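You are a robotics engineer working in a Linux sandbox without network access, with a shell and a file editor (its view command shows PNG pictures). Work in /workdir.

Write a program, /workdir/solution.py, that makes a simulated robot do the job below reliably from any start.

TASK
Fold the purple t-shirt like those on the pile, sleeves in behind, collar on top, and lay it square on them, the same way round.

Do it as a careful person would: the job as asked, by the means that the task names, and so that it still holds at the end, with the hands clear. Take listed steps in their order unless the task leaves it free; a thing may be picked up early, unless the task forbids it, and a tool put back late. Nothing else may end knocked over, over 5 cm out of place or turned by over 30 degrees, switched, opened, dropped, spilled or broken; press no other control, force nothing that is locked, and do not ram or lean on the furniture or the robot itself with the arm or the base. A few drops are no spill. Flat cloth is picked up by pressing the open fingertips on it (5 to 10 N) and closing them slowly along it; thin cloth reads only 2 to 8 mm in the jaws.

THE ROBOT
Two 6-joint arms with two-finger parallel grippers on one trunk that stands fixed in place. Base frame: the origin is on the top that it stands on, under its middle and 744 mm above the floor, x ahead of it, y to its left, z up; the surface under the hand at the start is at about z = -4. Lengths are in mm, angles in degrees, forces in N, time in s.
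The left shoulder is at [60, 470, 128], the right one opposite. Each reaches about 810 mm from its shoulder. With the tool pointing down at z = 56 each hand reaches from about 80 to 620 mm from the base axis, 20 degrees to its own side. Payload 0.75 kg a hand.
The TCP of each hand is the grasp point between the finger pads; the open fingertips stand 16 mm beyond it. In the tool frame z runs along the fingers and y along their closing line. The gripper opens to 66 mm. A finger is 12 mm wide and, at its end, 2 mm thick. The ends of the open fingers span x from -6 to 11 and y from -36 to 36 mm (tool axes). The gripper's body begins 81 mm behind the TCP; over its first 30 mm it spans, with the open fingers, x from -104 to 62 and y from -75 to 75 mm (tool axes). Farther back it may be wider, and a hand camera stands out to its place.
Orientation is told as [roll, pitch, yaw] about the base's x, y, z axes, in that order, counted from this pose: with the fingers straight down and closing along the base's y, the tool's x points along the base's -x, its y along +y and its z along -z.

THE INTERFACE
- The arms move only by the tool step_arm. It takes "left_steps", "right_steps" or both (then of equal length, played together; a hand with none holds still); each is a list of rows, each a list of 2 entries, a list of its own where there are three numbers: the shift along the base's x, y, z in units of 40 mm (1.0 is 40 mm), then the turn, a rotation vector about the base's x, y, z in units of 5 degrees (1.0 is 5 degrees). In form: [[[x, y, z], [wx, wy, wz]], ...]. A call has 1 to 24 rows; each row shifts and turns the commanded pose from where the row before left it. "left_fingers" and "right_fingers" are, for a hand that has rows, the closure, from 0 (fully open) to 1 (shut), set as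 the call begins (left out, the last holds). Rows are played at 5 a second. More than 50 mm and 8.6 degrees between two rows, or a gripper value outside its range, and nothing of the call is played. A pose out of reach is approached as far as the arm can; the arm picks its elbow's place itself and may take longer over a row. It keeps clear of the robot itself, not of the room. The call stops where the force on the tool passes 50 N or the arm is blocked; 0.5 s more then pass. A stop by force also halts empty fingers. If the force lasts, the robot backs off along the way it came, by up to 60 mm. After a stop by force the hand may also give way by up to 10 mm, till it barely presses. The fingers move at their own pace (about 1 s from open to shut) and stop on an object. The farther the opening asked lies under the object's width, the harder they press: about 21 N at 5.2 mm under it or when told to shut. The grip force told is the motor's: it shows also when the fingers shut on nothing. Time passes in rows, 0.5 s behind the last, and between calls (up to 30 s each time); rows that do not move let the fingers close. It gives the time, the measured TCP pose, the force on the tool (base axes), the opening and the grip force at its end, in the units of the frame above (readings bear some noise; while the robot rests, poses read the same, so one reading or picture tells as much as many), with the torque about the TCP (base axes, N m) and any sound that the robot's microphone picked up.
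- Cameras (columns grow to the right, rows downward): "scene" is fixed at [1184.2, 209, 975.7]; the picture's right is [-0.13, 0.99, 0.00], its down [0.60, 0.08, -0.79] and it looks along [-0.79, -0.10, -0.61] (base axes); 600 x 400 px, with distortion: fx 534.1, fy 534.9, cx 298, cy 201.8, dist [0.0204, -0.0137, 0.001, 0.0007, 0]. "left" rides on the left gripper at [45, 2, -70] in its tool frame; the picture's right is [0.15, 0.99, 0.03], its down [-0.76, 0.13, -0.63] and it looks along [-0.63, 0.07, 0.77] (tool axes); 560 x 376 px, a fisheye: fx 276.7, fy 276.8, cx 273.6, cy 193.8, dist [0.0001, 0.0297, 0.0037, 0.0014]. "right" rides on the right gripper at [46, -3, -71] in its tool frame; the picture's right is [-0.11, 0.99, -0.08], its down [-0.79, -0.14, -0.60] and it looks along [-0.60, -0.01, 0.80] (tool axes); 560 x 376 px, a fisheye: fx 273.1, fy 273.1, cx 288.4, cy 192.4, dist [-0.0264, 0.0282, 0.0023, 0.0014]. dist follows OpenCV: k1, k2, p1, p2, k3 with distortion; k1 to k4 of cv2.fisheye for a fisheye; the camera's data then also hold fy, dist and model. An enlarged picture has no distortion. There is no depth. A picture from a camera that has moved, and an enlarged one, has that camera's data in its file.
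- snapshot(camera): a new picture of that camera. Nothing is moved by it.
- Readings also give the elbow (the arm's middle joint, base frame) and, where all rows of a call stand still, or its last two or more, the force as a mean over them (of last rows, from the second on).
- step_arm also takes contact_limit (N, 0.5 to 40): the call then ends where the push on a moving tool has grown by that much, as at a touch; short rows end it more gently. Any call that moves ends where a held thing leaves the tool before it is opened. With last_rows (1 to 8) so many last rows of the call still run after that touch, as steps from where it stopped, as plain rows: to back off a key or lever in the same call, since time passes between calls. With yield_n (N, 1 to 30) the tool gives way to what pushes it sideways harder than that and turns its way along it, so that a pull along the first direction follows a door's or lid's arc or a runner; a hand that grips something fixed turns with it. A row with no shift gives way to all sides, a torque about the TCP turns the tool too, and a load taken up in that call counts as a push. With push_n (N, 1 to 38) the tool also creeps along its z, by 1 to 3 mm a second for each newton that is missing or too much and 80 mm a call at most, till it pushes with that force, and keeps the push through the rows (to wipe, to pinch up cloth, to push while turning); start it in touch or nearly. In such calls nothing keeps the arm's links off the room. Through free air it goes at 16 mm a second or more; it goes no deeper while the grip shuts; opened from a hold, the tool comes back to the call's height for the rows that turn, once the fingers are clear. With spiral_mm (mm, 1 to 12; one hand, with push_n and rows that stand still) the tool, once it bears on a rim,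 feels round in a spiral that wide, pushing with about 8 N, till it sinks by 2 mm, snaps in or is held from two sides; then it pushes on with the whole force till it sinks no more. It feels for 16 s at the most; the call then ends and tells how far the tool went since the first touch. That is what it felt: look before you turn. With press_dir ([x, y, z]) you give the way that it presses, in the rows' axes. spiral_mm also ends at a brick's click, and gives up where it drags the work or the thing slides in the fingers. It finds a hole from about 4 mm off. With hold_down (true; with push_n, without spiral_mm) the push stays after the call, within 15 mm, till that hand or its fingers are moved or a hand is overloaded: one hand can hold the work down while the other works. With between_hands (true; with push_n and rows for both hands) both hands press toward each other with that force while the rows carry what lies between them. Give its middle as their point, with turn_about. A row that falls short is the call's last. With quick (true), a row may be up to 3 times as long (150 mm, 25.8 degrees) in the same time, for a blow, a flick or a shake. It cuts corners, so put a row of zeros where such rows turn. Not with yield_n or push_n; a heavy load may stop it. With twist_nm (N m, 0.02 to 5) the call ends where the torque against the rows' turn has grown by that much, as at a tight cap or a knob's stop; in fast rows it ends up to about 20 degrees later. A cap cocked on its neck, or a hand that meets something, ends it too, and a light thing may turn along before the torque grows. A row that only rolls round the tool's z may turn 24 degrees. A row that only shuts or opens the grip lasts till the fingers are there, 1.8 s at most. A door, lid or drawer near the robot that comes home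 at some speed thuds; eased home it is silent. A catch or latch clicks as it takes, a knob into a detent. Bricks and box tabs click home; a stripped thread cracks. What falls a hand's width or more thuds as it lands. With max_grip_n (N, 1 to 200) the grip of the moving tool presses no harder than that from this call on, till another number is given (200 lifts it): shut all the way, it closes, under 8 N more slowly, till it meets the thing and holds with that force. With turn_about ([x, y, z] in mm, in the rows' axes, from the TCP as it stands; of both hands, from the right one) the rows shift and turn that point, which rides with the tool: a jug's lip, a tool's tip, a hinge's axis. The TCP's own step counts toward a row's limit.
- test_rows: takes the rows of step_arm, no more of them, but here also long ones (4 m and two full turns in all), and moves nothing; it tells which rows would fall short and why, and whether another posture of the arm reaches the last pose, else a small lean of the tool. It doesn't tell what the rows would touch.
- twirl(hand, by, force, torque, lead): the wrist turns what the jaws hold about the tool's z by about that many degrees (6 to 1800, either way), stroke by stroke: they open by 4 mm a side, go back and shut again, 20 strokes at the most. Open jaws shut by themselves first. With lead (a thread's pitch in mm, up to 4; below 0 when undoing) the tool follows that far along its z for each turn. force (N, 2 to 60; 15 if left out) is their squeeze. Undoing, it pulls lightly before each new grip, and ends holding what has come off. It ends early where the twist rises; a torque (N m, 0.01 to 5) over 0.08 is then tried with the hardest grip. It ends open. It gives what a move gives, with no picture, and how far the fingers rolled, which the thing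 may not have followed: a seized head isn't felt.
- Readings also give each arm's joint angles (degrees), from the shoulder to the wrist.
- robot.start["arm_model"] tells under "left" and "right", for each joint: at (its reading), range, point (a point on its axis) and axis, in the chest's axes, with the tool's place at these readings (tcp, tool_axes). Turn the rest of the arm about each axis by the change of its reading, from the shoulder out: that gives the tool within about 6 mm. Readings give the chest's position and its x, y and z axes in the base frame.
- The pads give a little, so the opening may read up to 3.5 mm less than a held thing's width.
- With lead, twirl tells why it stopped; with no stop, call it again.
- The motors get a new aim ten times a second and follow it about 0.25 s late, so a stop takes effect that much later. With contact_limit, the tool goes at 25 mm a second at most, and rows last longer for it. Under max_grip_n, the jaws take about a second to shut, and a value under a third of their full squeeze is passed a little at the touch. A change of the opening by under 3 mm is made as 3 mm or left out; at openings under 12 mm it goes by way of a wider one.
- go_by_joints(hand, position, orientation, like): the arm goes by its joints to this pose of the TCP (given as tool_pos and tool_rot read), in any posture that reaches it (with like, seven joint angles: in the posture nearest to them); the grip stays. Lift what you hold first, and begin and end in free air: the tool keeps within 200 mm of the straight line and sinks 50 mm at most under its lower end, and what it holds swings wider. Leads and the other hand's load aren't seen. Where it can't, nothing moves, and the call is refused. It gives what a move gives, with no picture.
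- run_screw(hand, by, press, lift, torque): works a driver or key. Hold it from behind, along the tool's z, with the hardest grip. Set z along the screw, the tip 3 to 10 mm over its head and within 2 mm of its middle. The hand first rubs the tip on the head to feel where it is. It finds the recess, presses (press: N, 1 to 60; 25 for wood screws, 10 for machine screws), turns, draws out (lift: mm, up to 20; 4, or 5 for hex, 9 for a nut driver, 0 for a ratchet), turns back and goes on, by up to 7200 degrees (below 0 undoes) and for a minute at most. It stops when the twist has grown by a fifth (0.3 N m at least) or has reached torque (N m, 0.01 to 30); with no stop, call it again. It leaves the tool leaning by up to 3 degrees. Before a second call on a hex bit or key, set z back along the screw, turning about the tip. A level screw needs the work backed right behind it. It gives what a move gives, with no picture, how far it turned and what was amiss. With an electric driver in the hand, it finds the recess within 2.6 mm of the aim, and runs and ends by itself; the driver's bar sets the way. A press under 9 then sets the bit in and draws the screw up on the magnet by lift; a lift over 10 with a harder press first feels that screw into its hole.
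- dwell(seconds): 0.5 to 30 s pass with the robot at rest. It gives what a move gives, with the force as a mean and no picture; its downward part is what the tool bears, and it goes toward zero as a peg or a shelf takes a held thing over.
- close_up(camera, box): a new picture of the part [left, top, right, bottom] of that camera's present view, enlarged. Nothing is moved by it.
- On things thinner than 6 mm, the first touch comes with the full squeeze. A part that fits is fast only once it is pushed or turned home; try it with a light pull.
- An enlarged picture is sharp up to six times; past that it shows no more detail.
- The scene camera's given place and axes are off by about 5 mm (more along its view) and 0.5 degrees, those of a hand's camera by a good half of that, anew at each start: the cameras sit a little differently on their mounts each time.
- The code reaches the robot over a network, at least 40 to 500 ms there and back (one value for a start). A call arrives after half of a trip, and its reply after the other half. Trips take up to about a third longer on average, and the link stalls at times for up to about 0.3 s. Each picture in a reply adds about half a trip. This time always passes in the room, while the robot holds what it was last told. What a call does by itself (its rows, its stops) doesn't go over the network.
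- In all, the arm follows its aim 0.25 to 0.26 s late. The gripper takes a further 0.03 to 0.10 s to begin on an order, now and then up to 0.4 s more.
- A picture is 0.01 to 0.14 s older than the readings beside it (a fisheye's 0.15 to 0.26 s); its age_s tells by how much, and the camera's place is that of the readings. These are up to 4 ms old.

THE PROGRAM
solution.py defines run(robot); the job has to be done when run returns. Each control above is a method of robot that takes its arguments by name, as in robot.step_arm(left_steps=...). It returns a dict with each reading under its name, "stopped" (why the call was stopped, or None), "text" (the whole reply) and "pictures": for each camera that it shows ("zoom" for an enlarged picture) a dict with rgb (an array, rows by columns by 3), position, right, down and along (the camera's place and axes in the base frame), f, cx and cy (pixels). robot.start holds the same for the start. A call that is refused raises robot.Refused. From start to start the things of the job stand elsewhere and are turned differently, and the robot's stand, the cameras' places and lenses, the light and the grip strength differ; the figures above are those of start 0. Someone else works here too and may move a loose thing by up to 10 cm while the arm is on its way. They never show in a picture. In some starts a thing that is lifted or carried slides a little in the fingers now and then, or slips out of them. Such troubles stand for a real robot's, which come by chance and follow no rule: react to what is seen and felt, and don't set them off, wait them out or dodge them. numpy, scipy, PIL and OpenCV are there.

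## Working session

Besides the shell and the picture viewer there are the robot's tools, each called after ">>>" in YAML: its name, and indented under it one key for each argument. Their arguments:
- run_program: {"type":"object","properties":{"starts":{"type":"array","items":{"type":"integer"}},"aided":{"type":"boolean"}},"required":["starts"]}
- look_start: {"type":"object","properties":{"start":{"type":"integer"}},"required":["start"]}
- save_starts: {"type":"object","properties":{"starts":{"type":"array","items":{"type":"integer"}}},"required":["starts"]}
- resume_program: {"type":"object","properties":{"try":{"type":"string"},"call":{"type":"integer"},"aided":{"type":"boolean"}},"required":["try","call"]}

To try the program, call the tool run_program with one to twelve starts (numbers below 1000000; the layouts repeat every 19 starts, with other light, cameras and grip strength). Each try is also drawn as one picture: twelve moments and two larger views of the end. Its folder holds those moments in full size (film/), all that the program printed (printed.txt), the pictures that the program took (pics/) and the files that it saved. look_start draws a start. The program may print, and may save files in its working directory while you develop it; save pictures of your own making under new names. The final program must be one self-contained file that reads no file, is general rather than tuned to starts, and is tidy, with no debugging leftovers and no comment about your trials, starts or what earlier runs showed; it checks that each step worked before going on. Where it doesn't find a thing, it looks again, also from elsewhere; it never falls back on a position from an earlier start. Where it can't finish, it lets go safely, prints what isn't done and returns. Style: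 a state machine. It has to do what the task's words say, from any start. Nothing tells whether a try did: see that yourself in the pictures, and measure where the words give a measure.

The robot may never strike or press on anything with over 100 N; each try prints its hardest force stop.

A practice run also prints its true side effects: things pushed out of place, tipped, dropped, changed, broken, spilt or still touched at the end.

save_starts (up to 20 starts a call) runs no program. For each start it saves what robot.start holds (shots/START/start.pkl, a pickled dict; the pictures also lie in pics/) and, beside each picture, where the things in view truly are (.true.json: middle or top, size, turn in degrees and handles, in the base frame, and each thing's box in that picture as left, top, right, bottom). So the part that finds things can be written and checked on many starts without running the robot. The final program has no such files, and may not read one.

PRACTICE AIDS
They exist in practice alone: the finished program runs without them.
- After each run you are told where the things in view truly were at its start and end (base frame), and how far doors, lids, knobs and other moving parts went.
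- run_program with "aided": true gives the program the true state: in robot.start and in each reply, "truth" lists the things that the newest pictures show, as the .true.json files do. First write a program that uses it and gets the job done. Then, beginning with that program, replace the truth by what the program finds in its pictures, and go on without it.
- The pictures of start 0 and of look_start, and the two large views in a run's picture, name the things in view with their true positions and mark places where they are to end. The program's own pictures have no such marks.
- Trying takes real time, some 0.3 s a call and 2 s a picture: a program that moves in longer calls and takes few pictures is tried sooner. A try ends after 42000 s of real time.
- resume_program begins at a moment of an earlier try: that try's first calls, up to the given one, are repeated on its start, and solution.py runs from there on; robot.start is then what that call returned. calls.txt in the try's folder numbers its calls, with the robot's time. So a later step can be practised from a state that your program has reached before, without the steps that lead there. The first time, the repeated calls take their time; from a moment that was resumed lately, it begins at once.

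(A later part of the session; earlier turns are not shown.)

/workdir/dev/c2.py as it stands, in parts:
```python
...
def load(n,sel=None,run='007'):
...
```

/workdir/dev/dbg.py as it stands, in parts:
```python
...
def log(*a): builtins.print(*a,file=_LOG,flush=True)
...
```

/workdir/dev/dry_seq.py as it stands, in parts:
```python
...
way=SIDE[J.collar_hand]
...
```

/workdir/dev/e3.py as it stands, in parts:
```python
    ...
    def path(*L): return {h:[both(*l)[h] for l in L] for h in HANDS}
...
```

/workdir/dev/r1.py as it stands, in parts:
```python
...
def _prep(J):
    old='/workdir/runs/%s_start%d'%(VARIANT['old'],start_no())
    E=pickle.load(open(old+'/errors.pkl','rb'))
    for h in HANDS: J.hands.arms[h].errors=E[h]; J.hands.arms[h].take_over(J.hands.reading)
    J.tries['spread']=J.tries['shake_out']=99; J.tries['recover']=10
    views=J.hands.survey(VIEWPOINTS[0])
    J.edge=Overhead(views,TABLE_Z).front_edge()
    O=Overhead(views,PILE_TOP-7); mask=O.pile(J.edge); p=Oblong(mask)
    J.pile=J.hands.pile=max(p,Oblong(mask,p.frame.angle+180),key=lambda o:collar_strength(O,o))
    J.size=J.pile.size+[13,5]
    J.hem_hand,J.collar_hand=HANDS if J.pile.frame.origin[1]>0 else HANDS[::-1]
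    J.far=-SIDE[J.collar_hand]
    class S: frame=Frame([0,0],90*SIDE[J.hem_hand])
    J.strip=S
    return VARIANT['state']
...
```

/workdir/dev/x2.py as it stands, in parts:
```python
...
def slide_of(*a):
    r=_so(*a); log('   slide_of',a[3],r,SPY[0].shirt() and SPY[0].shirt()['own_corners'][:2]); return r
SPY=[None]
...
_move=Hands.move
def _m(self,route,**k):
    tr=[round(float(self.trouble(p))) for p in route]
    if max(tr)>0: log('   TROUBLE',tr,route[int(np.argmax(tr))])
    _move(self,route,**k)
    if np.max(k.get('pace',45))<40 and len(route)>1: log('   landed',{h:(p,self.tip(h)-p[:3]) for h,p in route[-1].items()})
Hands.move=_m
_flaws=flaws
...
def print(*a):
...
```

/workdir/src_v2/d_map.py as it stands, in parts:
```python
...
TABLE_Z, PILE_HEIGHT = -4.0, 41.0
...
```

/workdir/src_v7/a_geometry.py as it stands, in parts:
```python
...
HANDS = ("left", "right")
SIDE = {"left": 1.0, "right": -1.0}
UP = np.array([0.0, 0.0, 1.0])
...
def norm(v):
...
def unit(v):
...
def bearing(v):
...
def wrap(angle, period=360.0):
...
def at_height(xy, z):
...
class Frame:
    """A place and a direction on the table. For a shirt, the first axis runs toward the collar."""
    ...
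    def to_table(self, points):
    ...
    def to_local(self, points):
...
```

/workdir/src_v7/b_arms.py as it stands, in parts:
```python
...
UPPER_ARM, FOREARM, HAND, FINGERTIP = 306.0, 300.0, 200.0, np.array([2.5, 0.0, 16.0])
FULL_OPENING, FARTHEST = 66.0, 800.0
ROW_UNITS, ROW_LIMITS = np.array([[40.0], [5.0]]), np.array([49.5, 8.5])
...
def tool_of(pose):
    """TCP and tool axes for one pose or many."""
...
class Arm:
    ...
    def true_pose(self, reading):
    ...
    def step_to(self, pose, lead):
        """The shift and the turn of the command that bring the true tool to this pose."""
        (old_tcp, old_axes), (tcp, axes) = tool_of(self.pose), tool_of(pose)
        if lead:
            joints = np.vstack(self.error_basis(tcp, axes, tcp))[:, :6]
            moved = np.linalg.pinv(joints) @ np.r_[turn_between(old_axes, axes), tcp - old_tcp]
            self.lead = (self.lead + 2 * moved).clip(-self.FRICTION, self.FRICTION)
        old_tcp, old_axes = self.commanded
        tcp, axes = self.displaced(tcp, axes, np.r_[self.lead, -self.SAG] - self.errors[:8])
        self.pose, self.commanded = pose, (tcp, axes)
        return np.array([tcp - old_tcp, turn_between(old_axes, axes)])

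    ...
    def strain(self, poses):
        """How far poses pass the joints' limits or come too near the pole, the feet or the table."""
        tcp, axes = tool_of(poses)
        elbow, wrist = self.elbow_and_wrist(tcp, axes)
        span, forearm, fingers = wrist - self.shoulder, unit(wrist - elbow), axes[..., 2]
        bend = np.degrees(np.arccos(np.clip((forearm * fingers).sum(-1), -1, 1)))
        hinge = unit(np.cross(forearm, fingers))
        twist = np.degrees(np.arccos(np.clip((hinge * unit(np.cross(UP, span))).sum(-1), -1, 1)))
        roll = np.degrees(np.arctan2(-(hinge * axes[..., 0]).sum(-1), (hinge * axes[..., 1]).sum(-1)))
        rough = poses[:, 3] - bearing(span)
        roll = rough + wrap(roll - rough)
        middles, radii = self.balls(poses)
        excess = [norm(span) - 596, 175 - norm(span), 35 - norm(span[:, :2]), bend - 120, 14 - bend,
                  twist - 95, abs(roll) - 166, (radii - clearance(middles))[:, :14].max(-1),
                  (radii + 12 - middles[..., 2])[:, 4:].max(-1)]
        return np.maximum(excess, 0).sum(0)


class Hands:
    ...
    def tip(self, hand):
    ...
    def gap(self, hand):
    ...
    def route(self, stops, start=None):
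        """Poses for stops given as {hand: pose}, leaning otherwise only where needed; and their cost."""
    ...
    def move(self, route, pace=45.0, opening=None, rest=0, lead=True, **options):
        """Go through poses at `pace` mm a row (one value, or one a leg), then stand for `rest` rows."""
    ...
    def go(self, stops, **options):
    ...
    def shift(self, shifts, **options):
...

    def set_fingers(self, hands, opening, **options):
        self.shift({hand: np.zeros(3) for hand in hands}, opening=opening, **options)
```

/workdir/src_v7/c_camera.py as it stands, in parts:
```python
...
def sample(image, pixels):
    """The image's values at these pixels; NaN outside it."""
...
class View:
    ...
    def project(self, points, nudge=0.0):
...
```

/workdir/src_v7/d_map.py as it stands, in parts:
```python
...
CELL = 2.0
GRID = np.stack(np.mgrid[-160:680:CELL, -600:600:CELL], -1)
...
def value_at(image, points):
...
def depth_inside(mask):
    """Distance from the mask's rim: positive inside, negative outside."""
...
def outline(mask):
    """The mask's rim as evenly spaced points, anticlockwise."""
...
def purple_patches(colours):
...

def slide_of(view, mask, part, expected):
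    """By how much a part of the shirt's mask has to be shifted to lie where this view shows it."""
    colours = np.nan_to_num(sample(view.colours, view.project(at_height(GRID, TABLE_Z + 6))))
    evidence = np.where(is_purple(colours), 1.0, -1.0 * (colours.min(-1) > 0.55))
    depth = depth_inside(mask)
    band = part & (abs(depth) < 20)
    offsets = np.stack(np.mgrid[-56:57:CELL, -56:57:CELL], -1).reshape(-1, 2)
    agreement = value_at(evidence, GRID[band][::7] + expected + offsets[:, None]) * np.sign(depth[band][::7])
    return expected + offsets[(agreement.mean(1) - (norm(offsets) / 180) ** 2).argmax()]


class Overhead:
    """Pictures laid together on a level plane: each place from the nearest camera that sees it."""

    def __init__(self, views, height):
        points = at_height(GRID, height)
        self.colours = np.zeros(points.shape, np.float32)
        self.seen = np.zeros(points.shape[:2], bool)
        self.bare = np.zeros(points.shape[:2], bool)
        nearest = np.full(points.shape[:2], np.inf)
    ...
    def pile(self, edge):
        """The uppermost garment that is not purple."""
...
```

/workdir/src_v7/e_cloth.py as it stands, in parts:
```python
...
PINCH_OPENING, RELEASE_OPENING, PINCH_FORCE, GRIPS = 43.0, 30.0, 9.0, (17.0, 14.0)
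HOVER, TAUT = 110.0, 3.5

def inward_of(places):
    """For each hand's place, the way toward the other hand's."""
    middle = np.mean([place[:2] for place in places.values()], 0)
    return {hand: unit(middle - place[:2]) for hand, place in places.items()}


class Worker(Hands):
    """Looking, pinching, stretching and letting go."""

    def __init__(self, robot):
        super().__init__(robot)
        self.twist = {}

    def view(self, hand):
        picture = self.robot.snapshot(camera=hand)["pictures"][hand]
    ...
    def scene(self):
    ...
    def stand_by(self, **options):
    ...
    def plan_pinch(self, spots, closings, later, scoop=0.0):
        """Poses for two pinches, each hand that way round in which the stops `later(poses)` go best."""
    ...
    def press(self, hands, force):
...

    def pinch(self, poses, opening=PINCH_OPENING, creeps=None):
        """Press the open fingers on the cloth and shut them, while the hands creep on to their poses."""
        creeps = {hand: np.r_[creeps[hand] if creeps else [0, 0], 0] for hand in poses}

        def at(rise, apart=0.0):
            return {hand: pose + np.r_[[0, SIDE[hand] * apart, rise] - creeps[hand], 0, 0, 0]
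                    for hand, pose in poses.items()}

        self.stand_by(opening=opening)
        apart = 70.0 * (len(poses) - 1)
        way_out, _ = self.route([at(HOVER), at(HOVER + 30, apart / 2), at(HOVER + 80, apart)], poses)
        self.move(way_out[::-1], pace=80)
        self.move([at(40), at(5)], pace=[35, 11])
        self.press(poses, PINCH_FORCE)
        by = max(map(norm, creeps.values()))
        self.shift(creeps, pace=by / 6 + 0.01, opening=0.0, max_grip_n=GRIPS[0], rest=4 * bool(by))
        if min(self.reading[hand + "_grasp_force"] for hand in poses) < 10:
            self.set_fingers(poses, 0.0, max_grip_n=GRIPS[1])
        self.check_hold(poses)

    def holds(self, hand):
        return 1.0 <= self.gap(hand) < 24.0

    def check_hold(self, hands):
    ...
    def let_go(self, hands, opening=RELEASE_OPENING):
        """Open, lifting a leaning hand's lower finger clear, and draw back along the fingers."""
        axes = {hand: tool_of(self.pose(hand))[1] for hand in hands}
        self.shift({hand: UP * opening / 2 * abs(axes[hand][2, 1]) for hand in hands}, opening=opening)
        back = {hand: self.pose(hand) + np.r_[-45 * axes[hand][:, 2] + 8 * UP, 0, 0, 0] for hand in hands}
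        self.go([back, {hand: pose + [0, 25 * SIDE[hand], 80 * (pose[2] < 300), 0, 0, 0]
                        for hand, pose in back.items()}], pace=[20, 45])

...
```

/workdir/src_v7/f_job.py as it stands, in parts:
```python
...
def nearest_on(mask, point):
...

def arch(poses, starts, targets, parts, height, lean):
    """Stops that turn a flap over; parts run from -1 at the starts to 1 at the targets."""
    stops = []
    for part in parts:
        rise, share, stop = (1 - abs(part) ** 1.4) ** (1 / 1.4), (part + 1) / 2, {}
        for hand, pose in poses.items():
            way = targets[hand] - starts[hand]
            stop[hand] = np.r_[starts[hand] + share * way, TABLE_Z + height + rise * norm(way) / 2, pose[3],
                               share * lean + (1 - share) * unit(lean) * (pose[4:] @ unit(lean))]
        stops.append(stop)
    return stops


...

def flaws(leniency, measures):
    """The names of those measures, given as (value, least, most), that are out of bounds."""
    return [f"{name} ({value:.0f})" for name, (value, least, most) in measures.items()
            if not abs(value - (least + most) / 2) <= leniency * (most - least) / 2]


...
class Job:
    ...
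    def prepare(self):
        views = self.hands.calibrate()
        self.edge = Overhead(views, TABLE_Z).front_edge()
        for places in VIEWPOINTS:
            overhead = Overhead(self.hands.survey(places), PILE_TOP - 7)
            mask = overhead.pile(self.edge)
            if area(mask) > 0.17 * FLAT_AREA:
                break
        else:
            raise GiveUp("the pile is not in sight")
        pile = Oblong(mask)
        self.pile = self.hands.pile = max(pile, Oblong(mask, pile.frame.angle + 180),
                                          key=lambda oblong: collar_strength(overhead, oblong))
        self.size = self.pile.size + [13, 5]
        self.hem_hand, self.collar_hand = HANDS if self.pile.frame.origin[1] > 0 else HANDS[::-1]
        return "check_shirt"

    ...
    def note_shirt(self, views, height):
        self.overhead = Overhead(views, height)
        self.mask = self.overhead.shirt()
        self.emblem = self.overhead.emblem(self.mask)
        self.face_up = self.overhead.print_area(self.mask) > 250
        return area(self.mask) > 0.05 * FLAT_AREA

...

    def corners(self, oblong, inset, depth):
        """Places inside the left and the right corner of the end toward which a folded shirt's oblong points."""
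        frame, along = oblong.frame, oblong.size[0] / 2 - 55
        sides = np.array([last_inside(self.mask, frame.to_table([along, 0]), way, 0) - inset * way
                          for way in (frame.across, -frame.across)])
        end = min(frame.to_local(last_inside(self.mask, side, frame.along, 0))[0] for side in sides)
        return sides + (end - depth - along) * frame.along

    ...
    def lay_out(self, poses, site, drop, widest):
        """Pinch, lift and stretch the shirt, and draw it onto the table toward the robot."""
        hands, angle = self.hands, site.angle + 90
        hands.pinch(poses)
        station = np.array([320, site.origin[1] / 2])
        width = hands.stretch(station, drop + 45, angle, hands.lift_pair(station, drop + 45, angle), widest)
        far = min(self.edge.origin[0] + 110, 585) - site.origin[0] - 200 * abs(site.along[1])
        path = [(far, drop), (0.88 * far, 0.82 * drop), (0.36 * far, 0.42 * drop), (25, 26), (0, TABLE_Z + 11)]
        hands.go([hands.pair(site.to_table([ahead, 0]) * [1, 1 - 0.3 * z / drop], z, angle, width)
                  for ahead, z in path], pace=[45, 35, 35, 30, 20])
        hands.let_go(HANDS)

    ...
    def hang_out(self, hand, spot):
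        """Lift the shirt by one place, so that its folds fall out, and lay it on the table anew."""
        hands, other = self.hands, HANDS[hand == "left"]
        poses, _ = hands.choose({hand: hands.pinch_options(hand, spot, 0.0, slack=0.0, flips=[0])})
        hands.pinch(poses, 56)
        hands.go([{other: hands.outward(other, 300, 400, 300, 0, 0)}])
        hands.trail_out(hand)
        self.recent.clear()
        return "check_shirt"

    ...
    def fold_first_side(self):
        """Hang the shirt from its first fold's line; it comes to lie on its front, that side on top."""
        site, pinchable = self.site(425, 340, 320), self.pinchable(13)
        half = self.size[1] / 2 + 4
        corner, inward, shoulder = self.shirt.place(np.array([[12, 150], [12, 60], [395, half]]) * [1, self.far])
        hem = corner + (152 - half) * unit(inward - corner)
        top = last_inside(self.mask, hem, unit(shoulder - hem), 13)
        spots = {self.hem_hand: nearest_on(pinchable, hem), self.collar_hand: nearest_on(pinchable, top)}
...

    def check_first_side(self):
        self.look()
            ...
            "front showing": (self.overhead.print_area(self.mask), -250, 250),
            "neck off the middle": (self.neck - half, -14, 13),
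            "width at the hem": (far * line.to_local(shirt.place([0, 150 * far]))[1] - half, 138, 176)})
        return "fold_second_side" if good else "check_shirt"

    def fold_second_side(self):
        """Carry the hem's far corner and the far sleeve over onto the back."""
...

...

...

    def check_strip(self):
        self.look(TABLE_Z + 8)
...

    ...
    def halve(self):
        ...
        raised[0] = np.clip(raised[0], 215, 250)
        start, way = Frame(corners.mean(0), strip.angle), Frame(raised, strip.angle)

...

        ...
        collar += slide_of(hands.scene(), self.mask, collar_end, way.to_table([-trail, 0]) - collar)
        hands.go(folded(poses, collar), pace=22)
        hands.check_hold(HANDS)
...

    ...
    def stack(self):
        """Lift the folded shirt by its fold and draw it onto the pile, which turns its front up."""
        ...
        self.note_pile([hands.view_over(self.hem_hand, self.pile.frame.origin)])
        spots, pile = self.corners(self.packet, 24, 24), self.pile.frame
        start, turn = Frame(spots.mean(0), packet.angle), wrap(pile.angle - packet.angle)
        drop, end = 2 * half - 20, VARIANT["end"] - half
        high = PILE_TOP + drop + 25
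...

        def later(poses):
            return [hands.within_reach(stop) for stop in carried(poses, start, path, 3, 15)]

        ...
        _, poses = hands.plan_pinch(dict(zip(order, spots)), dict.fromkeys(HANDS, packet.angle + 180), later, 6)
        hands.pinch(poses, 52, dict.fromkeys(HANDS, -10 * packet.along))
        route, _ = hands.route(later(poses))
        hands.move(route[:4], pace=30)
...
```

View /workdir/m.png

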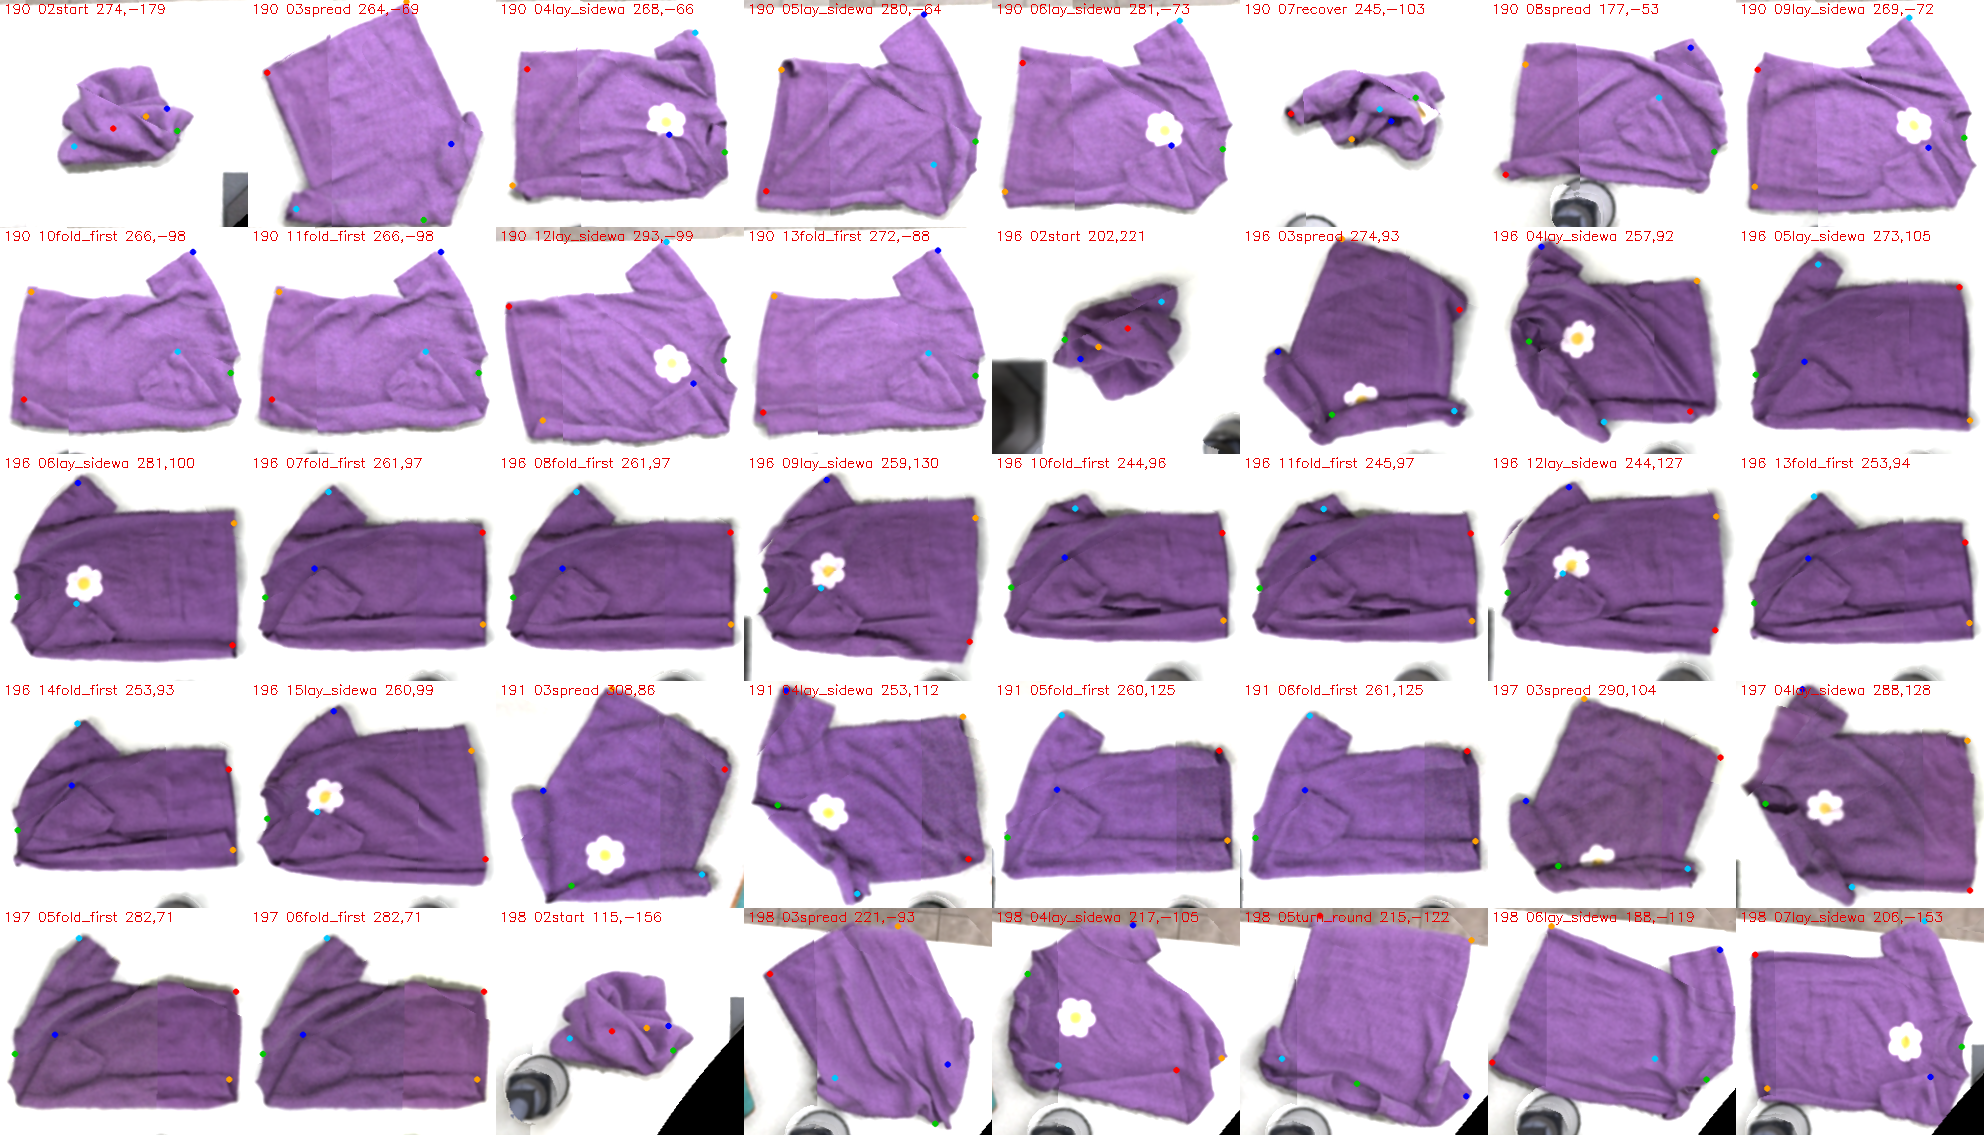

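```bash
cd /workdir/dev && cat t23.py | head -40; for d in $(ls -d ../runs/020_start* | sort -V); do echo -n "${d##*start}: "; grep -E "inliers|collar [0-9]" $d/log.txt | tr -d '\n' | sed 's/ \+/ /g'; echo -n " stretch"; grep -E "^   stretch" $d/log.txt | awk '{printf " %s",$2}'; echo; done; python - <<'EOF'
import pickle,glob,numpy as np
np.set_printoptions(suppress=True,precision=1,linewidth=200)
for d in sorted(glob.glob('/workdir/runs/020_start*')):
    E=pickle.load(open(d+'/errors.pkl','rb')); print(d[-3:],E['left'][:8],E['right'][:8])
EOF
```

```text
"""per-camera map error at the true corners after the first fold; RE=1 recalibrates from the saved views"""
from load import *
def recal(d):
    st=pickle.load(open(d+'/start.pkl','rb')); S=shots(d); E={}; N={}
    for h in HANDS:
        A=Arm(h,st); V=[HandView(s,A,s['read']) for s in S if s['cam']==h and 'calibrate' in s['who']]; N[h]=calibrate(A,V); E[h]=A.errors
    return E,N
if __name__=='__main__':
 for run in sys.argv[1:]:
  for d in sorted(glob.glob(f'/workdir/runs/{run}_start*'),key=lambda d:int(d.split('start')[-1])):
    L=looks(d); c=[x for x in L if x[2:]=='fold_first_side']
    if not c: continue
    V,T=L[c[-1]]; out=[]; N=''
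    if os.environ.get('RE'):
        E,N=recal(d)
        for v in V: v.arm.errors=E[v.arm.name]
    C=np.array(T['own_corners']); far=[max(C[:2],key=lambda p:p[0]),max(C[2:],key=lambda p:p[0])]
    for v in V:
        O=Overhead([v],TABLE_Z+4); rim=outline(O.shirt()); t=turning(rim)
        for p in far:
            ok=norm(rim-p[:2])<32
            out.append(str((rim[ok][t[ok].argmax()]-p[:2]).round().astype(int)) if ok.any() and value_at(depth_inside(O.seen),p[None,:2])[0]>15 and p[2]>-12 else '-')
    print(d[14:],'z',C[:,2].min(),'L',*out[:2],' R',*out[2:],N)
190:  inliers 254 inliers 325 collar 0.063 collar 0.019 stretch 325 393 409 400 436 401 408 405 410 396
191:  inliers 203 inliers 296 collar 0.022 collar 0.088 stretch 326 353 405 411 406 251 325 232 401 411 407
192:  inliers 358 inliers 321 collar 0.086 collar 0.021 stretch 312 338 408 406 374 475 469 469 370 448
195:  inliers 267 inliers 293 collar 0.013 collar 0.054 stretch 296 342 409 411 409 432 463 464 473 465
196:  inliers 251 inliers 283 collar 0.021 collar 0.071 stretch 320 311 409 390 400 399 399 399 398 393 395 388 394
197:  inliers 287 inliers 286 collar 0.017 collar 0.07 stretch 301 327 404 405 405 422 231 391 404
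198:  inliers 344 inliers 253 collar 0.088 collar 0.023 stretch 325 306 279 330 406 402 430 465 476 473 473
200:  inliers 367 inliers 303 collar 0.076 collar 0.037 stretch 315 359 409 403 381 420 286 388 406
201:  inliers 217 inliers 365 collar 0.063 collar 0.022 stretch 314 366 406 406 403 333 475 477 476 478
204:  inliers 245 inliers 280 collar 0.068 collar 0.02 stretch 295 410 407 406 317 460 310 411 408 408 405
206:  inliers 167 inliers 309 collar 0.076 collar 0.013 stretch 329 343 404 409 407 350 470 476 474 478
207:  inliers 226 inliers 301 collar 0.073 collar 0.02 stretch 308 364 408 404 300 275 362
190 [-0.5  0.9  0.   2.5 -0.6 -0.5  0.2 -0.1] [-0.3  0.1 -0.   1.1  0.1  0.4  0.   0.1]
191 [-0.9 -0.6 -0.4  2.  -0.6 -0.7  0.1  0.3] [-0.2 -0.9 -0.7  1.3  0.8 -2.3  0.   0.3]
192 [-0.4 -0.6 -0.3 -0.3 -0.3 -1.9  0.   0.3] [-0.7 -0.6 -1.   2.6  1.  -1.1  0.   0.2]
195 [-0.8 -0.3  0.1  2.2  0.8 -5.2  0.1  0.3] [-0.9 -1.  -0.3  2.2  1.9 -0.6  0.   0.4]
196 [-0.1 -0.7 -1.  -1.  -0.2 -0.5  0.1  0.2] [ 0.5  0.1  0.5 -2.9 -0.3 -2.4 -0.   0.1]
197 [ 0.8 -0.2 -0.1 -1.8  1.7  4.7  0.2  0.1] [ 0.2 -0.8 -0.3  1.8 -1.4  1.7 -0.   0.4]
198 [ 0.4 -0.2 -0.3 -1.9 -0.4  0.4  0.2  0.3] [-0.4 -0.5 -0.6  2.1  0.7 -4.2 -0.   0. ]
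200 [ 0.3  0.2 -0.4 -0.7  0.3  2.9  0.   0.2] [ 0.3 -0.3 -0.4 -1.1  0.4  0.5  0.2  0.4]
201 [ 0.1  0.2 -0.2  2.5 -0.5  3.2  0.1  0.2] [-0.8 -0.1 -0.4  1.9  1.   0.6  0.1  0.1]
204 [-0.9  0.1 -0.1  3.  -0.4  0.1  0.2  0.2] [-1.1 -0.3 -1.2  2.8 -0.1 -1.6  0.2  0.1]
206 [ 0.8  0.1 -0.1 -1.2  0.   4.8 -0.2 -0.4] [ 0.2 -0.3 -0.4 -0.9 -0.6 -4.   0.2  0.3]
207 [ 1.2  0.5 -0.7 -1.7  0.2 -1.2  0.  -0.4] [-1.6 -0.2 -0.6  4.  -0.2  1.3  0.3  0.2]
```

```bash
cd /workdir && python - <<'EOF'
import re
def sub(f,a,b,n=1):
    s=open(f).read(); assert s.count(a)>=1,(f,a); open(f,'w').write(s.replace(a,b) if n==0 else s.replace(a,b,n))
def between(f,a,b,new):
    s=open(f).read(); i=s.index(a); j=s.index(b,i); open(f,'w').write(s[:i]+new+s[j:])
B='src/b_arms.py'
sub(B,"FULL_OPENING, FARTHEST = 66.0, 800.0","FULL_OPENING, FARTHEST, LONGEST_SPAN = 66.0, 800.0, 596.0")
sub(B,"""        self.pose, self.commanded = pose, (tcp, axes)
""","""        # An arm that is stretched straight may snap through to the wrong side of its elbow.
        span = tcp - HAND * axes[:, 2] - self.shoulder
        tcp = tcp - unit(span) * max(0.0, norm(span) - LONGEST_SPAN - 4)
        self.pose, self.commanded = pose, (tcp, axes)
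""")
sub(B,"""norm(span) - 596, 175 - norm(span), 35 - norm(span[:, :2]), bend - 120, 14 - bend,
                  twist - 95,""","""norm(span) - LONGEST_SPAN, 175 - norm(span), 35 - norm(span[:, :2]), bend - 118, 14 - bend,
                  52 + self.shoulder[2] - elbow[:, 2], twist - 95,""")
between('src/d_map.py','def slide_of','class Overhead','''def slide_of(view, mask, about, radius, height, reach, expected=(0.0, 0.0)):
    """By how much the shirt's mask has to be shifted to lie, about this place, where a view shows it."""
    colours = np.nan_to_num(sample(view.colours, view.project(at_height(GRID + expected, height))))
    evidence = np.where(purple_patches(colours), 1.0, -1.0 * (colours.min(-1) > 0.45))[::2, ::2]
    weights = np.exp(-(norm(GRID[::2, ::2] - about) / radius) ** 2)
    near = weights > 0.08
    offsets = np.stack(np.mgrid[-reach:reach + 1:CELL, -reach:reach + 1:CELL], -1).reshape(-1, 2)
    inside = value_at((depth_inside(mask) / 4).clip(-1, 1), GRID[::2, ::2][near] - offsets[:, None])
    agreement = inside @ (evidence * weights)[near] / weights.sum()
    return expected + offsets[(agreement - (norm(offsets) / reach / 5) ** 2).argmax()]


''')
E='src/e_cloth.py'
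between(E,'def inward_of','class Worker','')
between(E,'    def pinch(self, poses','    def holds','''    def pinch(self, poses, mask, height, opening=PINCH_OPENING, creep=(0.0, 0.0)):
        """Press the open fingers on the cloth and shut them, while the hands creep on to their poses.

        From just above, each hand first corrects its aim by the shirt's outline. Gives the corrected poses.
        """
        def at(rise, apart=0.0):
            return {hand: pose + [-creep[0], SIDE[hand] * apart - creep[1], rise, 0, 0, 0]
                    for hand, pose in poses.items()}

        self.stand_by(opening=opening)
        apart = 70.0 * (len(poses) - 1)
        way_out, _ = self.route([at(HOVER), at(HOVER + 30, apart / 2), at(HOVER + 80, apart)], poses)
        self.move(way_out[::-1], pace=80, rest=1)
        poses = {hand: pose + np.r_[slide_of(self.view(hand), mask, pose[:2], 65, height, 26), 0, 0, 0, 0]
                 for hand, pose in poses.items()}
        self.move([at(75), at(45)], pace=35)
        self.move([{hand: pose + np.r_[(pose[:2] - self.tip(hand)[:2]).clip(-7, 7), 0, 0, 0, 0]
                    for hand, pose in at(5).items()}], pace=11, lead=False)
        self.press(poses, PINCH_FORCE)
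        self.shift(dict.fromkeys(poses, np.r_[creep, 0]), pace=6, opening=0.0, max_grip_n=GRIPS[0],
                   rest=4 * any(creep))
        if any(self.reading[hand + "_grasp_force"] < 10 or self.gap(hand) > 15 for hand in poses):
            self.shift(dict.fromkeys(poses, 2 * UP), opening=0.0, max_grip_n=GRIPS[1], rest=4)
        self.check_hold(poses)
        return poses

''')
sub(E,"""        axes = {hand: tool_of(self.pose(hand))[1] for hand in hands}
""","""        pressing = [hand for hand in hands if self.pose(hand)[2] < TABLE_Z + 10]
        if pressing:
            self.shift(dict.fromkeys(pressing, 16 * UP))
        axes = {hand: tool_of(self.pose(hand))[1] for hand in hands}
""")
s=open(B).read(); i=s.index('\n    def set_fingers'); open(B,'w').write(s[:i]+'\n\n')
F='src/f_job.py'
between(F,'def arch','def flaws','''def arch(poses, ways, parts, height, lean):
    """Stops that turn a flap over, each pinch by its way; parts run from -1 at the start to 1 at the end."""
    stops = []
    for part in parts:
        rise, share = (1 - abs(part) ** 1.4) ** (1 / 1.4), (part + 1) / 2
        stops.append({hand: np.r_[pose[:2] + share * ways[hand], TABLE_Z + height + rise * norm(ways[hand]) / 2,
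                                  pose[3], share * lean + (1 - share) * unit(lean) * (pose[4:] @ unit(lean))]
                      for hand, pose in poses.items()})
    return stops


def carried(poses, angle, path, pull, tilt):
    """Stops for two pinches at the corners of a folded shirt's end, which points along this angle.

    An entry of the path gives a frame between the pinches that points out of that end, its height, and the
    fingers' lean along it. The hands part by `pull` and point inward by `tilt`.
    """
    start = Frame(np.mean(list(poses.values()), 0), angle)
    asides = {hand: start.to_local(pose[:2])[1] for hand, pose in poses.items()}
    return [{hand: np.r_[frame.to_table([0, aside + pull * np.sign(aside)]), z, poses[hand][3] + frame.angle - angle,
                         lean * frame.along - tilt * np.sign(aside) * frame.across]
             for hand, aside in asides.items()} for frame, z, lean in path]


''')
sub(F,"self.size = self.pile.size + [13, 5]","self.size = self.pile.size + [13, 2]")
sub(F,"""        self.overhead = Overhead(views, height)
""","""        self.overhead, self.height = Overhead(views, height), height
""")
sub(F,"""    def corners(self, oblong""","""    def pinch(self, poses, **options):
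        return self.hands.pinch(poses, self.mask, self.height, **options)

    def corners(self, oblong""")
sub(F,"        hands.pinch(poses)\n","        self.pinch(poses)\n")
sub(F,"hands.pinch(poses, 56)","self.pinch(poses, opening=56)")
sub(F,"half = self.size[1] / 2 + 4","half = self.size[1] / 2 + 11")
sub(F,"(self.neck - half, -14, 13)","(self.neck - half, -6, 19)")
sub(F,"- half, 138, 176)","- half, 141, 179)")
between(F,'    def fold_second_side','    def check_strip','''    def far_side(self):
        """Where to pinch the hem's far corner and the far sleeve, and where those would lie on a smooth shirt."""
        shirt, pinchable, spots, homes = self.shirt, self.pinchable(11), {}, {}
        hem, chest = shirt.place([[0, 0], [380, 0]])
        for hand, place in ((self.hem_hand, [16, 138 * self.far]), (self.collar_hand, np.multiply(VARIANT["sleeve"], [1, self.far]))):
            spots[hand] = nearest_on(pinchable, shirt.place(place))
            homes[hand] = Frame(hem, bearing(chest - hem)).to_table(place) + spots[hand] - nearest_on(
                depth_inside(self.mask) > 11, shirt.place(place))
        return spots, homes

    def smooth(self):
        """Lift the far side, so that its pleats fall out, and lay it down again taut."""
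        hands, (spots, homes) = self.hands, self.far_side()
        outward = self.far * self.shirt.frame.across

        def later(poses):
            return [{hand: pose + np.r_[homes[hand] - spots[hand] + out * outward, z, 0, 0, 0]
                     * (1.0 if hand == self.collar_hand or z < 20 else 0.55) for hand, pose in poses.items()}
                    for out, z in ((-45, 80), (-80, 170), (-20, 100), (15, 12))]

        _, poses = hands.plan_pinch(spots, dict.fromkeys(HANDS, bearing(outward)), later)
        hands.go(later(self.pinch(poses, opening=36)), pace=30)
        hands.let_go(HANDS)
        return self.checkpoint

    def fold_second_side(self):
        """Carry the hem's far corner and the far sleeve over onto the back."""
        hands, line, (spots, homes) = self.hands, self.line, self.far_side()
        inward, ways = -self.far * line.across, {}
        for hand, spare in ((self.hem_hand, 22), (self.collar_hand, VARIANT["spare"])):
            along, across = line.to_local((spots[hand] + homes[hand]) / 2)
            ways[hand] = line.to_table([along, self.far * (2 * self.size[1] + spare) - across]) - spots[hand]

        def later(poses):
            return arch(poses, ways, (-0.7, -0.3, 0.1, 0.5, 0.8, 1.0), 12, -40 * inward)

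        _, poses = hands.plan_pinch(spots, dict.fromkeys(HANDS, line.angle + 90), later)
        hands.go(later(self.pinch(poses, opening=36, creep=VARIANT["creep"] * inward)), pace=25)
        hands.check_hold(HANDS)
        hands.let_go(HANDS)
        return "check_strip"

''')
between(F,'        start, way = Frame(corners.mean(0)','        hands.go(folded(poses, collar), pace=22)','''        way = Frame(raised, strip.angle)

        def drawn(poses):
            rising = Frame(0.7 * corners.mean(0) + 0.3 * raised, strip.angle)
            return carried(poses, strip.angle, [(rising, 100, 0), (way, flap, 0)], 2, 5)

        def folded(poses, collar):
            line = Frame(collar, strip.angle + wrap(bearing(raised - collar) - strip.angle))
            return carried(poses, strip.angle, [
                (Frame(line.to_table([36 + part * flap, 0]), line.angle), 22 + 0.8 * part * flap, 35 - 25 * part)
                for part in (1.0, 0.7, 0.4, 0.15, 0.0)], 2, 5)

        def collar_slide(expected):
            return slide_of(hands.scene(), self.mask, strip.to_table([-length / 2, 0]), 90, self.height, 56, expected)

        _, poses = min((hands.plan_pinch(dict(zip(order, corners)), dict.fromkeys(HANDS, strip.angle + 180),
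                                         lambda poses: drawn(poses) + folded(poses, way.to_table([-trail, 0])))
                        for order in (HANDS, HANDS[::-1])), key=lambda plan: plan[0])
        collar = strip.to_table([-length / 2, 0]) - collar_slide(np.zeros(2))
        poses = self.pinch(poses, creep=-5 * strip.along)
        hands.go(drawn(poses), pace=25, rest=1)
        hands.check_hold(HANDS)
        collar += collar_slide(way.to_table([-trail, 0]) - collar)
''')
sub(F,"self.corners(self.packet, 24, 24)",'self.corners(self.packet, VARIANT["inset"], VARIANT["depth"])')
sub(F,"2 * half - 20, VARIANT",'2 * half - VARIANT["drop"], VARIANT')
sub(F,"carried(poses, start, path, 3, 15)",'carried(poses, packet.angle, path, VARIANT["pull"], 15)')
sub(F,"        hands.pinch(poses, 52, dict.fromkeys(HANDS, -10 * packet.along))\n",'        poses = self.pinch(poses, opening=VARIANT["opening"], creep=-8 * packet.along)\n')
# harness
X='dev/x2.py'
sub(X,"log('   slide_of',a[3],r,SPY[0].shirt() and SPY[0].shirt()['own_corners'][:2])","log('   slide_of',a[2],a[6:],r)")
sub(X,"""    _move(self,route,**k)
""","""    _move(self,route,**k)
    with open('arms.pkl','ab') as o: pickle.dump((SPY[0].n,{h:(a.pose,a.commanded,a.lead) for h,a in self.arms.items()}),o)
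""")
sub('dev/r1.py',"""    J.tries['spread']""","""    if os.path.exists(old+'/arms.pkl'):
        with open(old+'/arms.pkl','rb') as f:
            t=J.hands.reading['time']; n=min((abs(float(l.split()[1])-t),int(l.split()[0])) for l in open(old+'/calls.txt') if l[0].isdigit() and 'step_arm' in l)[1]
            while True:
                k,A=pickle.load(f)
                if k==n: break
        for h,a in J.hands.arms.items(): a.pose,a.commanded,a.lead=A[h]
    else:
        t=J.hands.reading['time']; P=None
        for l in open(old+'/log.txt'):
            if l.startswith('   landed'): P=eval(l[10:],{'array':np.array})
            if l.startswith('#') and ' t' in l and float(l.split()[3][1:])>=t-0.3: break
        class Fake:
            Refused=KeyError
            def step_arm(s,**k): return J.hands.reading
        real,J.hands.robot=J.hands.robot,Fake()
        for h,a in J.hands.arms.items(): a.step_to(P[h][0],True)
        J.hands.let_go(HANDS); J.hands.robot=real
        log('   resumed',{h:J.hands.arms[h].true_pose(J.hands.reading)-J.hands.pose(h) for h in HANDS})
    J.tries['spread']""")
EOF
cat > dev/e16.py <<'EOF'
VARIANT={}
WALL=5400
def variant(n):
    return dict(old='020',state='check_packet',film=['stack'],cycles=1,most=1,sleeve=[323,221],creep=3,spare=40,grab=[-66,48],
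      inset=20,depth=15,drop=14,end=26,pull=3,opening=40)
EOF
cat dev/dry.sh; cat dev/dry.py | head -50; cat dev/dry_seq.py
```

```text
cd /workdir/dev; (python dry.py $1 0 1 2 3 4 5 6 7 8 9 > /tmp/d1.txt 2>&1 &  python dry.py $1 10 11 12 13 14 15 16 17 18 > /tmp/d2.txt 2>&1; wait); cat /tmp/d1.txt /tmp/d2.txt | sed 's/array//g; s/\.,//g; s/  */ /g' | cut -c1-200
"""Kinematic dry run over all layouts with a scripted cloth."""
import sys,json,glob,pickle,time,inspect
exec(''.join(open(f).read() for f in sorted(glob.glob('/workdir/src/*.py'))))
np.set_printoptions(suppress=True,precision=0,linewidth=200)
exec(open('/workdir/dev/'+sys.argv[1]+'.py').read())
class Fake:
    class Refused(Exception): pass
    def __init__(s,st): s.start=st; s.r={k:v for k,v in st.items() if k!='pictures'}; s.r['stopped']=None; s.r['text']=''; s.t=0
    def dwell(s,seconds): return dict(s.r)
    def step_arm(s,**k):
        for h in HANDS:
            if h+'_steps' not in k: continue
            rows=np.array(k[h+'_steps']); lim=3 if k.get('quick') else 1
            assert len(rows)<=24 and norm(rows[:,0]).max()*40<=50*lim and norm(rows[:,1]).max()*5<=8.6*lim,(norm(rows[:,0]).max()*40,norm(rows[:,1]).max()*5)
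            Rm=Rotation.from_euler('xyz',s.r[h+'_tool_rot'],degrees=True)
            for r in rows: Rm=Rotation.from_rotvec(r[1]*5,degrees=True)*Rm
            s.r[h+'_tool_rot']=Rm.as_euler('xyz',degrees=True); s.r[h+'_tool_pos']=s.r[h+'_tool_pos']+rows[:,0].sum(0)*40
            s.r[h+'_wrist_force']=[0,0,9]; s.r[h+'_grasp_force']=17
            if h+'_fingers' in k: s.r[h+'_finger_gap']=max(3.5,66*(1-k[h+'_fingers']))
        s.t+=.2*len(rows)+.65
        return dict(s.r)
def poly(P):
    m=np.zeros(GRID.shape[:2],np.uint8); cv2.fillPoly(m,[cells(P).round().astype(np.int32)],1); return m>0
def rect(F,l,w): return poly(F.to_table(np.array([[-1,-1],[1,-1],[1,1],[-1,1]])*[l/2,w/2]))
EDGE={2:410,8:385,12:380,14:415,17:430,1:640,5:640,6:520,7:640}
PILE={8:([123,239],107)}
for n in map(int,sys.argv[2:] or range(19)):
    st=pickle.load(open(f'/workdir/shots/{n}/start.pkl','rb')); T=[t for f in glob.glob(f'/workdir/shots/{n}/pics/*.true.json') for t in json.load(open(f))['things']]
    piles=sorted([t for t in T if t['name']=='folded t-shirt'],key=lambda t:-t['centre'][2])
    c,yaw=(piles[0]['centre'],piles[0]['yaw']) if piles else PILE[n]
    R=Fake(st); J=Job(R); H=J.hands; VARIANT.update(variant(n)); J.peek=lambda *a:0; H.scene=lambda:0; slide_of=lambda v,m,p,e:e; H.view=lambda h:None
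    J.edge=Frame([EDGE.get(n,480),0],0); F=Frame(c,yaw+90); J.pile=Oblong(rect(Frame(F.to_table([-6,0]),F.angle),208,173),F.angle); J.size=J.pile.size+[13,5]; H.pile=J.pile
    J.hem_hand,J.collar_hand=HANDS if c[1]>0 else HANDS[::-1]; out=[]; J.note_pile=lambda v:0; J.overhead=type('O',(),{'print_area':lambda s,m:0})()
    def mv(route,f=H.move,**k):
        last={h:H.pose(h) for h in route[0]}; tr=[]
        for p in route:
            tr+=[max(round(float(H.trouble({h:last[h]+a*(p[h]-last[h]) for h in p}))) for a in(.33,.66)),round(float(H.trouble(p)))]; last=p
        who='<'.join(x.function for x in inspect.stack(0)[1:5] if x.function not in('go','shift','<module>'))
        if max(tr)>5 and 'set_fingers' not in who: out.append('   %s %s %s'%(who,tr,route[int(np.argmax(tr))//2]))
        return f(route,**k)
    H.move=mv
    J.look=lambda height=0:H.survey(VIEWPOINTS[0]); J.look(); t0=time.process_time()
    exec(open('/workdir/dev/dry_seq.py').read())
    print(n,'t=%.0f cpu %.0f'%(R.t,time.process_time()-t0),*out,sep='\n' if out else ' ')
import os
way=SIDE[J.collar_hand]
H.survey(VIEWPOINTS[1])
S=J.site(410,380,340)
F=Frame(S.to_table([138,-way*195]),S.angle+90*way); J.mask=poly(F.to_table(PATTERN)); J.emblem=F.to_table([305,0]); J.face_up=True
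assert J.check_shirt()=='fold_first_side'
J.fold_first_side()
S=J.site(425,340,320); F=Frame(S.to_table([85,-way*203]),S.angle+90*way); J.mask=poly(F.to_table(PATTERN))&(S.to_local(GRID)[...,0]>-4); J.face_up=False
assert J.check_first_side()=='fold_second_side'
J.fold_second_side()
J.mask=rect(Frame(S.to_table([85,way*7]),S.angle+90),420,178); assert J.check_strip()=='halve'
J.reopen(); J.look()
show=lambda t:out.append('      %s '%t+' '.join(str(H.pose(h)) for h in HANDS)) if os.environ.get('V') else 0
_p,_l=H.pinch,H.let_go; seen=[]
H.pinch=lambda *a:(_p(*a),show('pinch')); H.let_go=lambda *a,**k:(show('letgo'),seen.append((H.pose('left')+H.pose('right'))[:2]/2),_l(*a,**k))
J.halve()
J.mask=rect(Frame(seen[-1]+72*J.strip.frame.along,S.angle+90),218,182); assert J.check_packet()=='stack'; J.stack()
off=J.pile.frame.to_local(seen[-1])
H.view_over(J.hem_hand,J.pile.frame.origin); J.mask=rect(J.pile.frame,220,185); J.unstack(); J.look()
J.mask=rect(Frame([250,way*80],S.angle+90),218,182); J.hang_out(J.collar_hand,np.array([200.,way*150])); H.retire()
print(S.origin,S.angle,off,end=' ')
```

```bash
cd /workdir && ls && ls src dev && wc -l src/*.py
```

```text
__pycache__
dev
m.png
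m1.png
m2.png
pics
runs
shots
solution.py
src
src_v1
src_v2
src_v3
src_v4
src_v5
src_v6
src_v7
start0
dev:
c2.py
c3.py
c4.py
cal1.py
dbg.py
dry.py
dry.sh
dry_seq.py
e1.py
e10.py
e11.py
e12.py
e13.py
e14.py
e15.py
e16.py
e2.py
e3.py
e4.py
e5.py
e6.py
e7.py
e8.py
e9.py
f1.py
f2.py
f3.py
geo.py
grips.py
lib0.py
lib1.py
load.py
maps.py
mont.py
p1.py
ph.py
r0.py
r1.py
s1.py
st.sh
t20.py
t21.py
t22.py
t23.py
t24.py
t25.py
t26.py
tab.py
ten.py
v1.py
v2.py
v3.py
v4.py
v5.py
v6.py
v7.py
v8.py
x0.py
x1.py
x2.py

src:
a_geometry.py
b_arms.py
c_camera.py
d_map.py
d_shirt.py
e_cloth.py
f_job.py
   83 src/a_geometry.py
  283 src/b_arms.py
  110 src/c_camera.py
  136 src/d_map.py
  147 src/d_shirt.py
  206 src/e_cloth.py
  463 src/f_job.py
 1428 total
```

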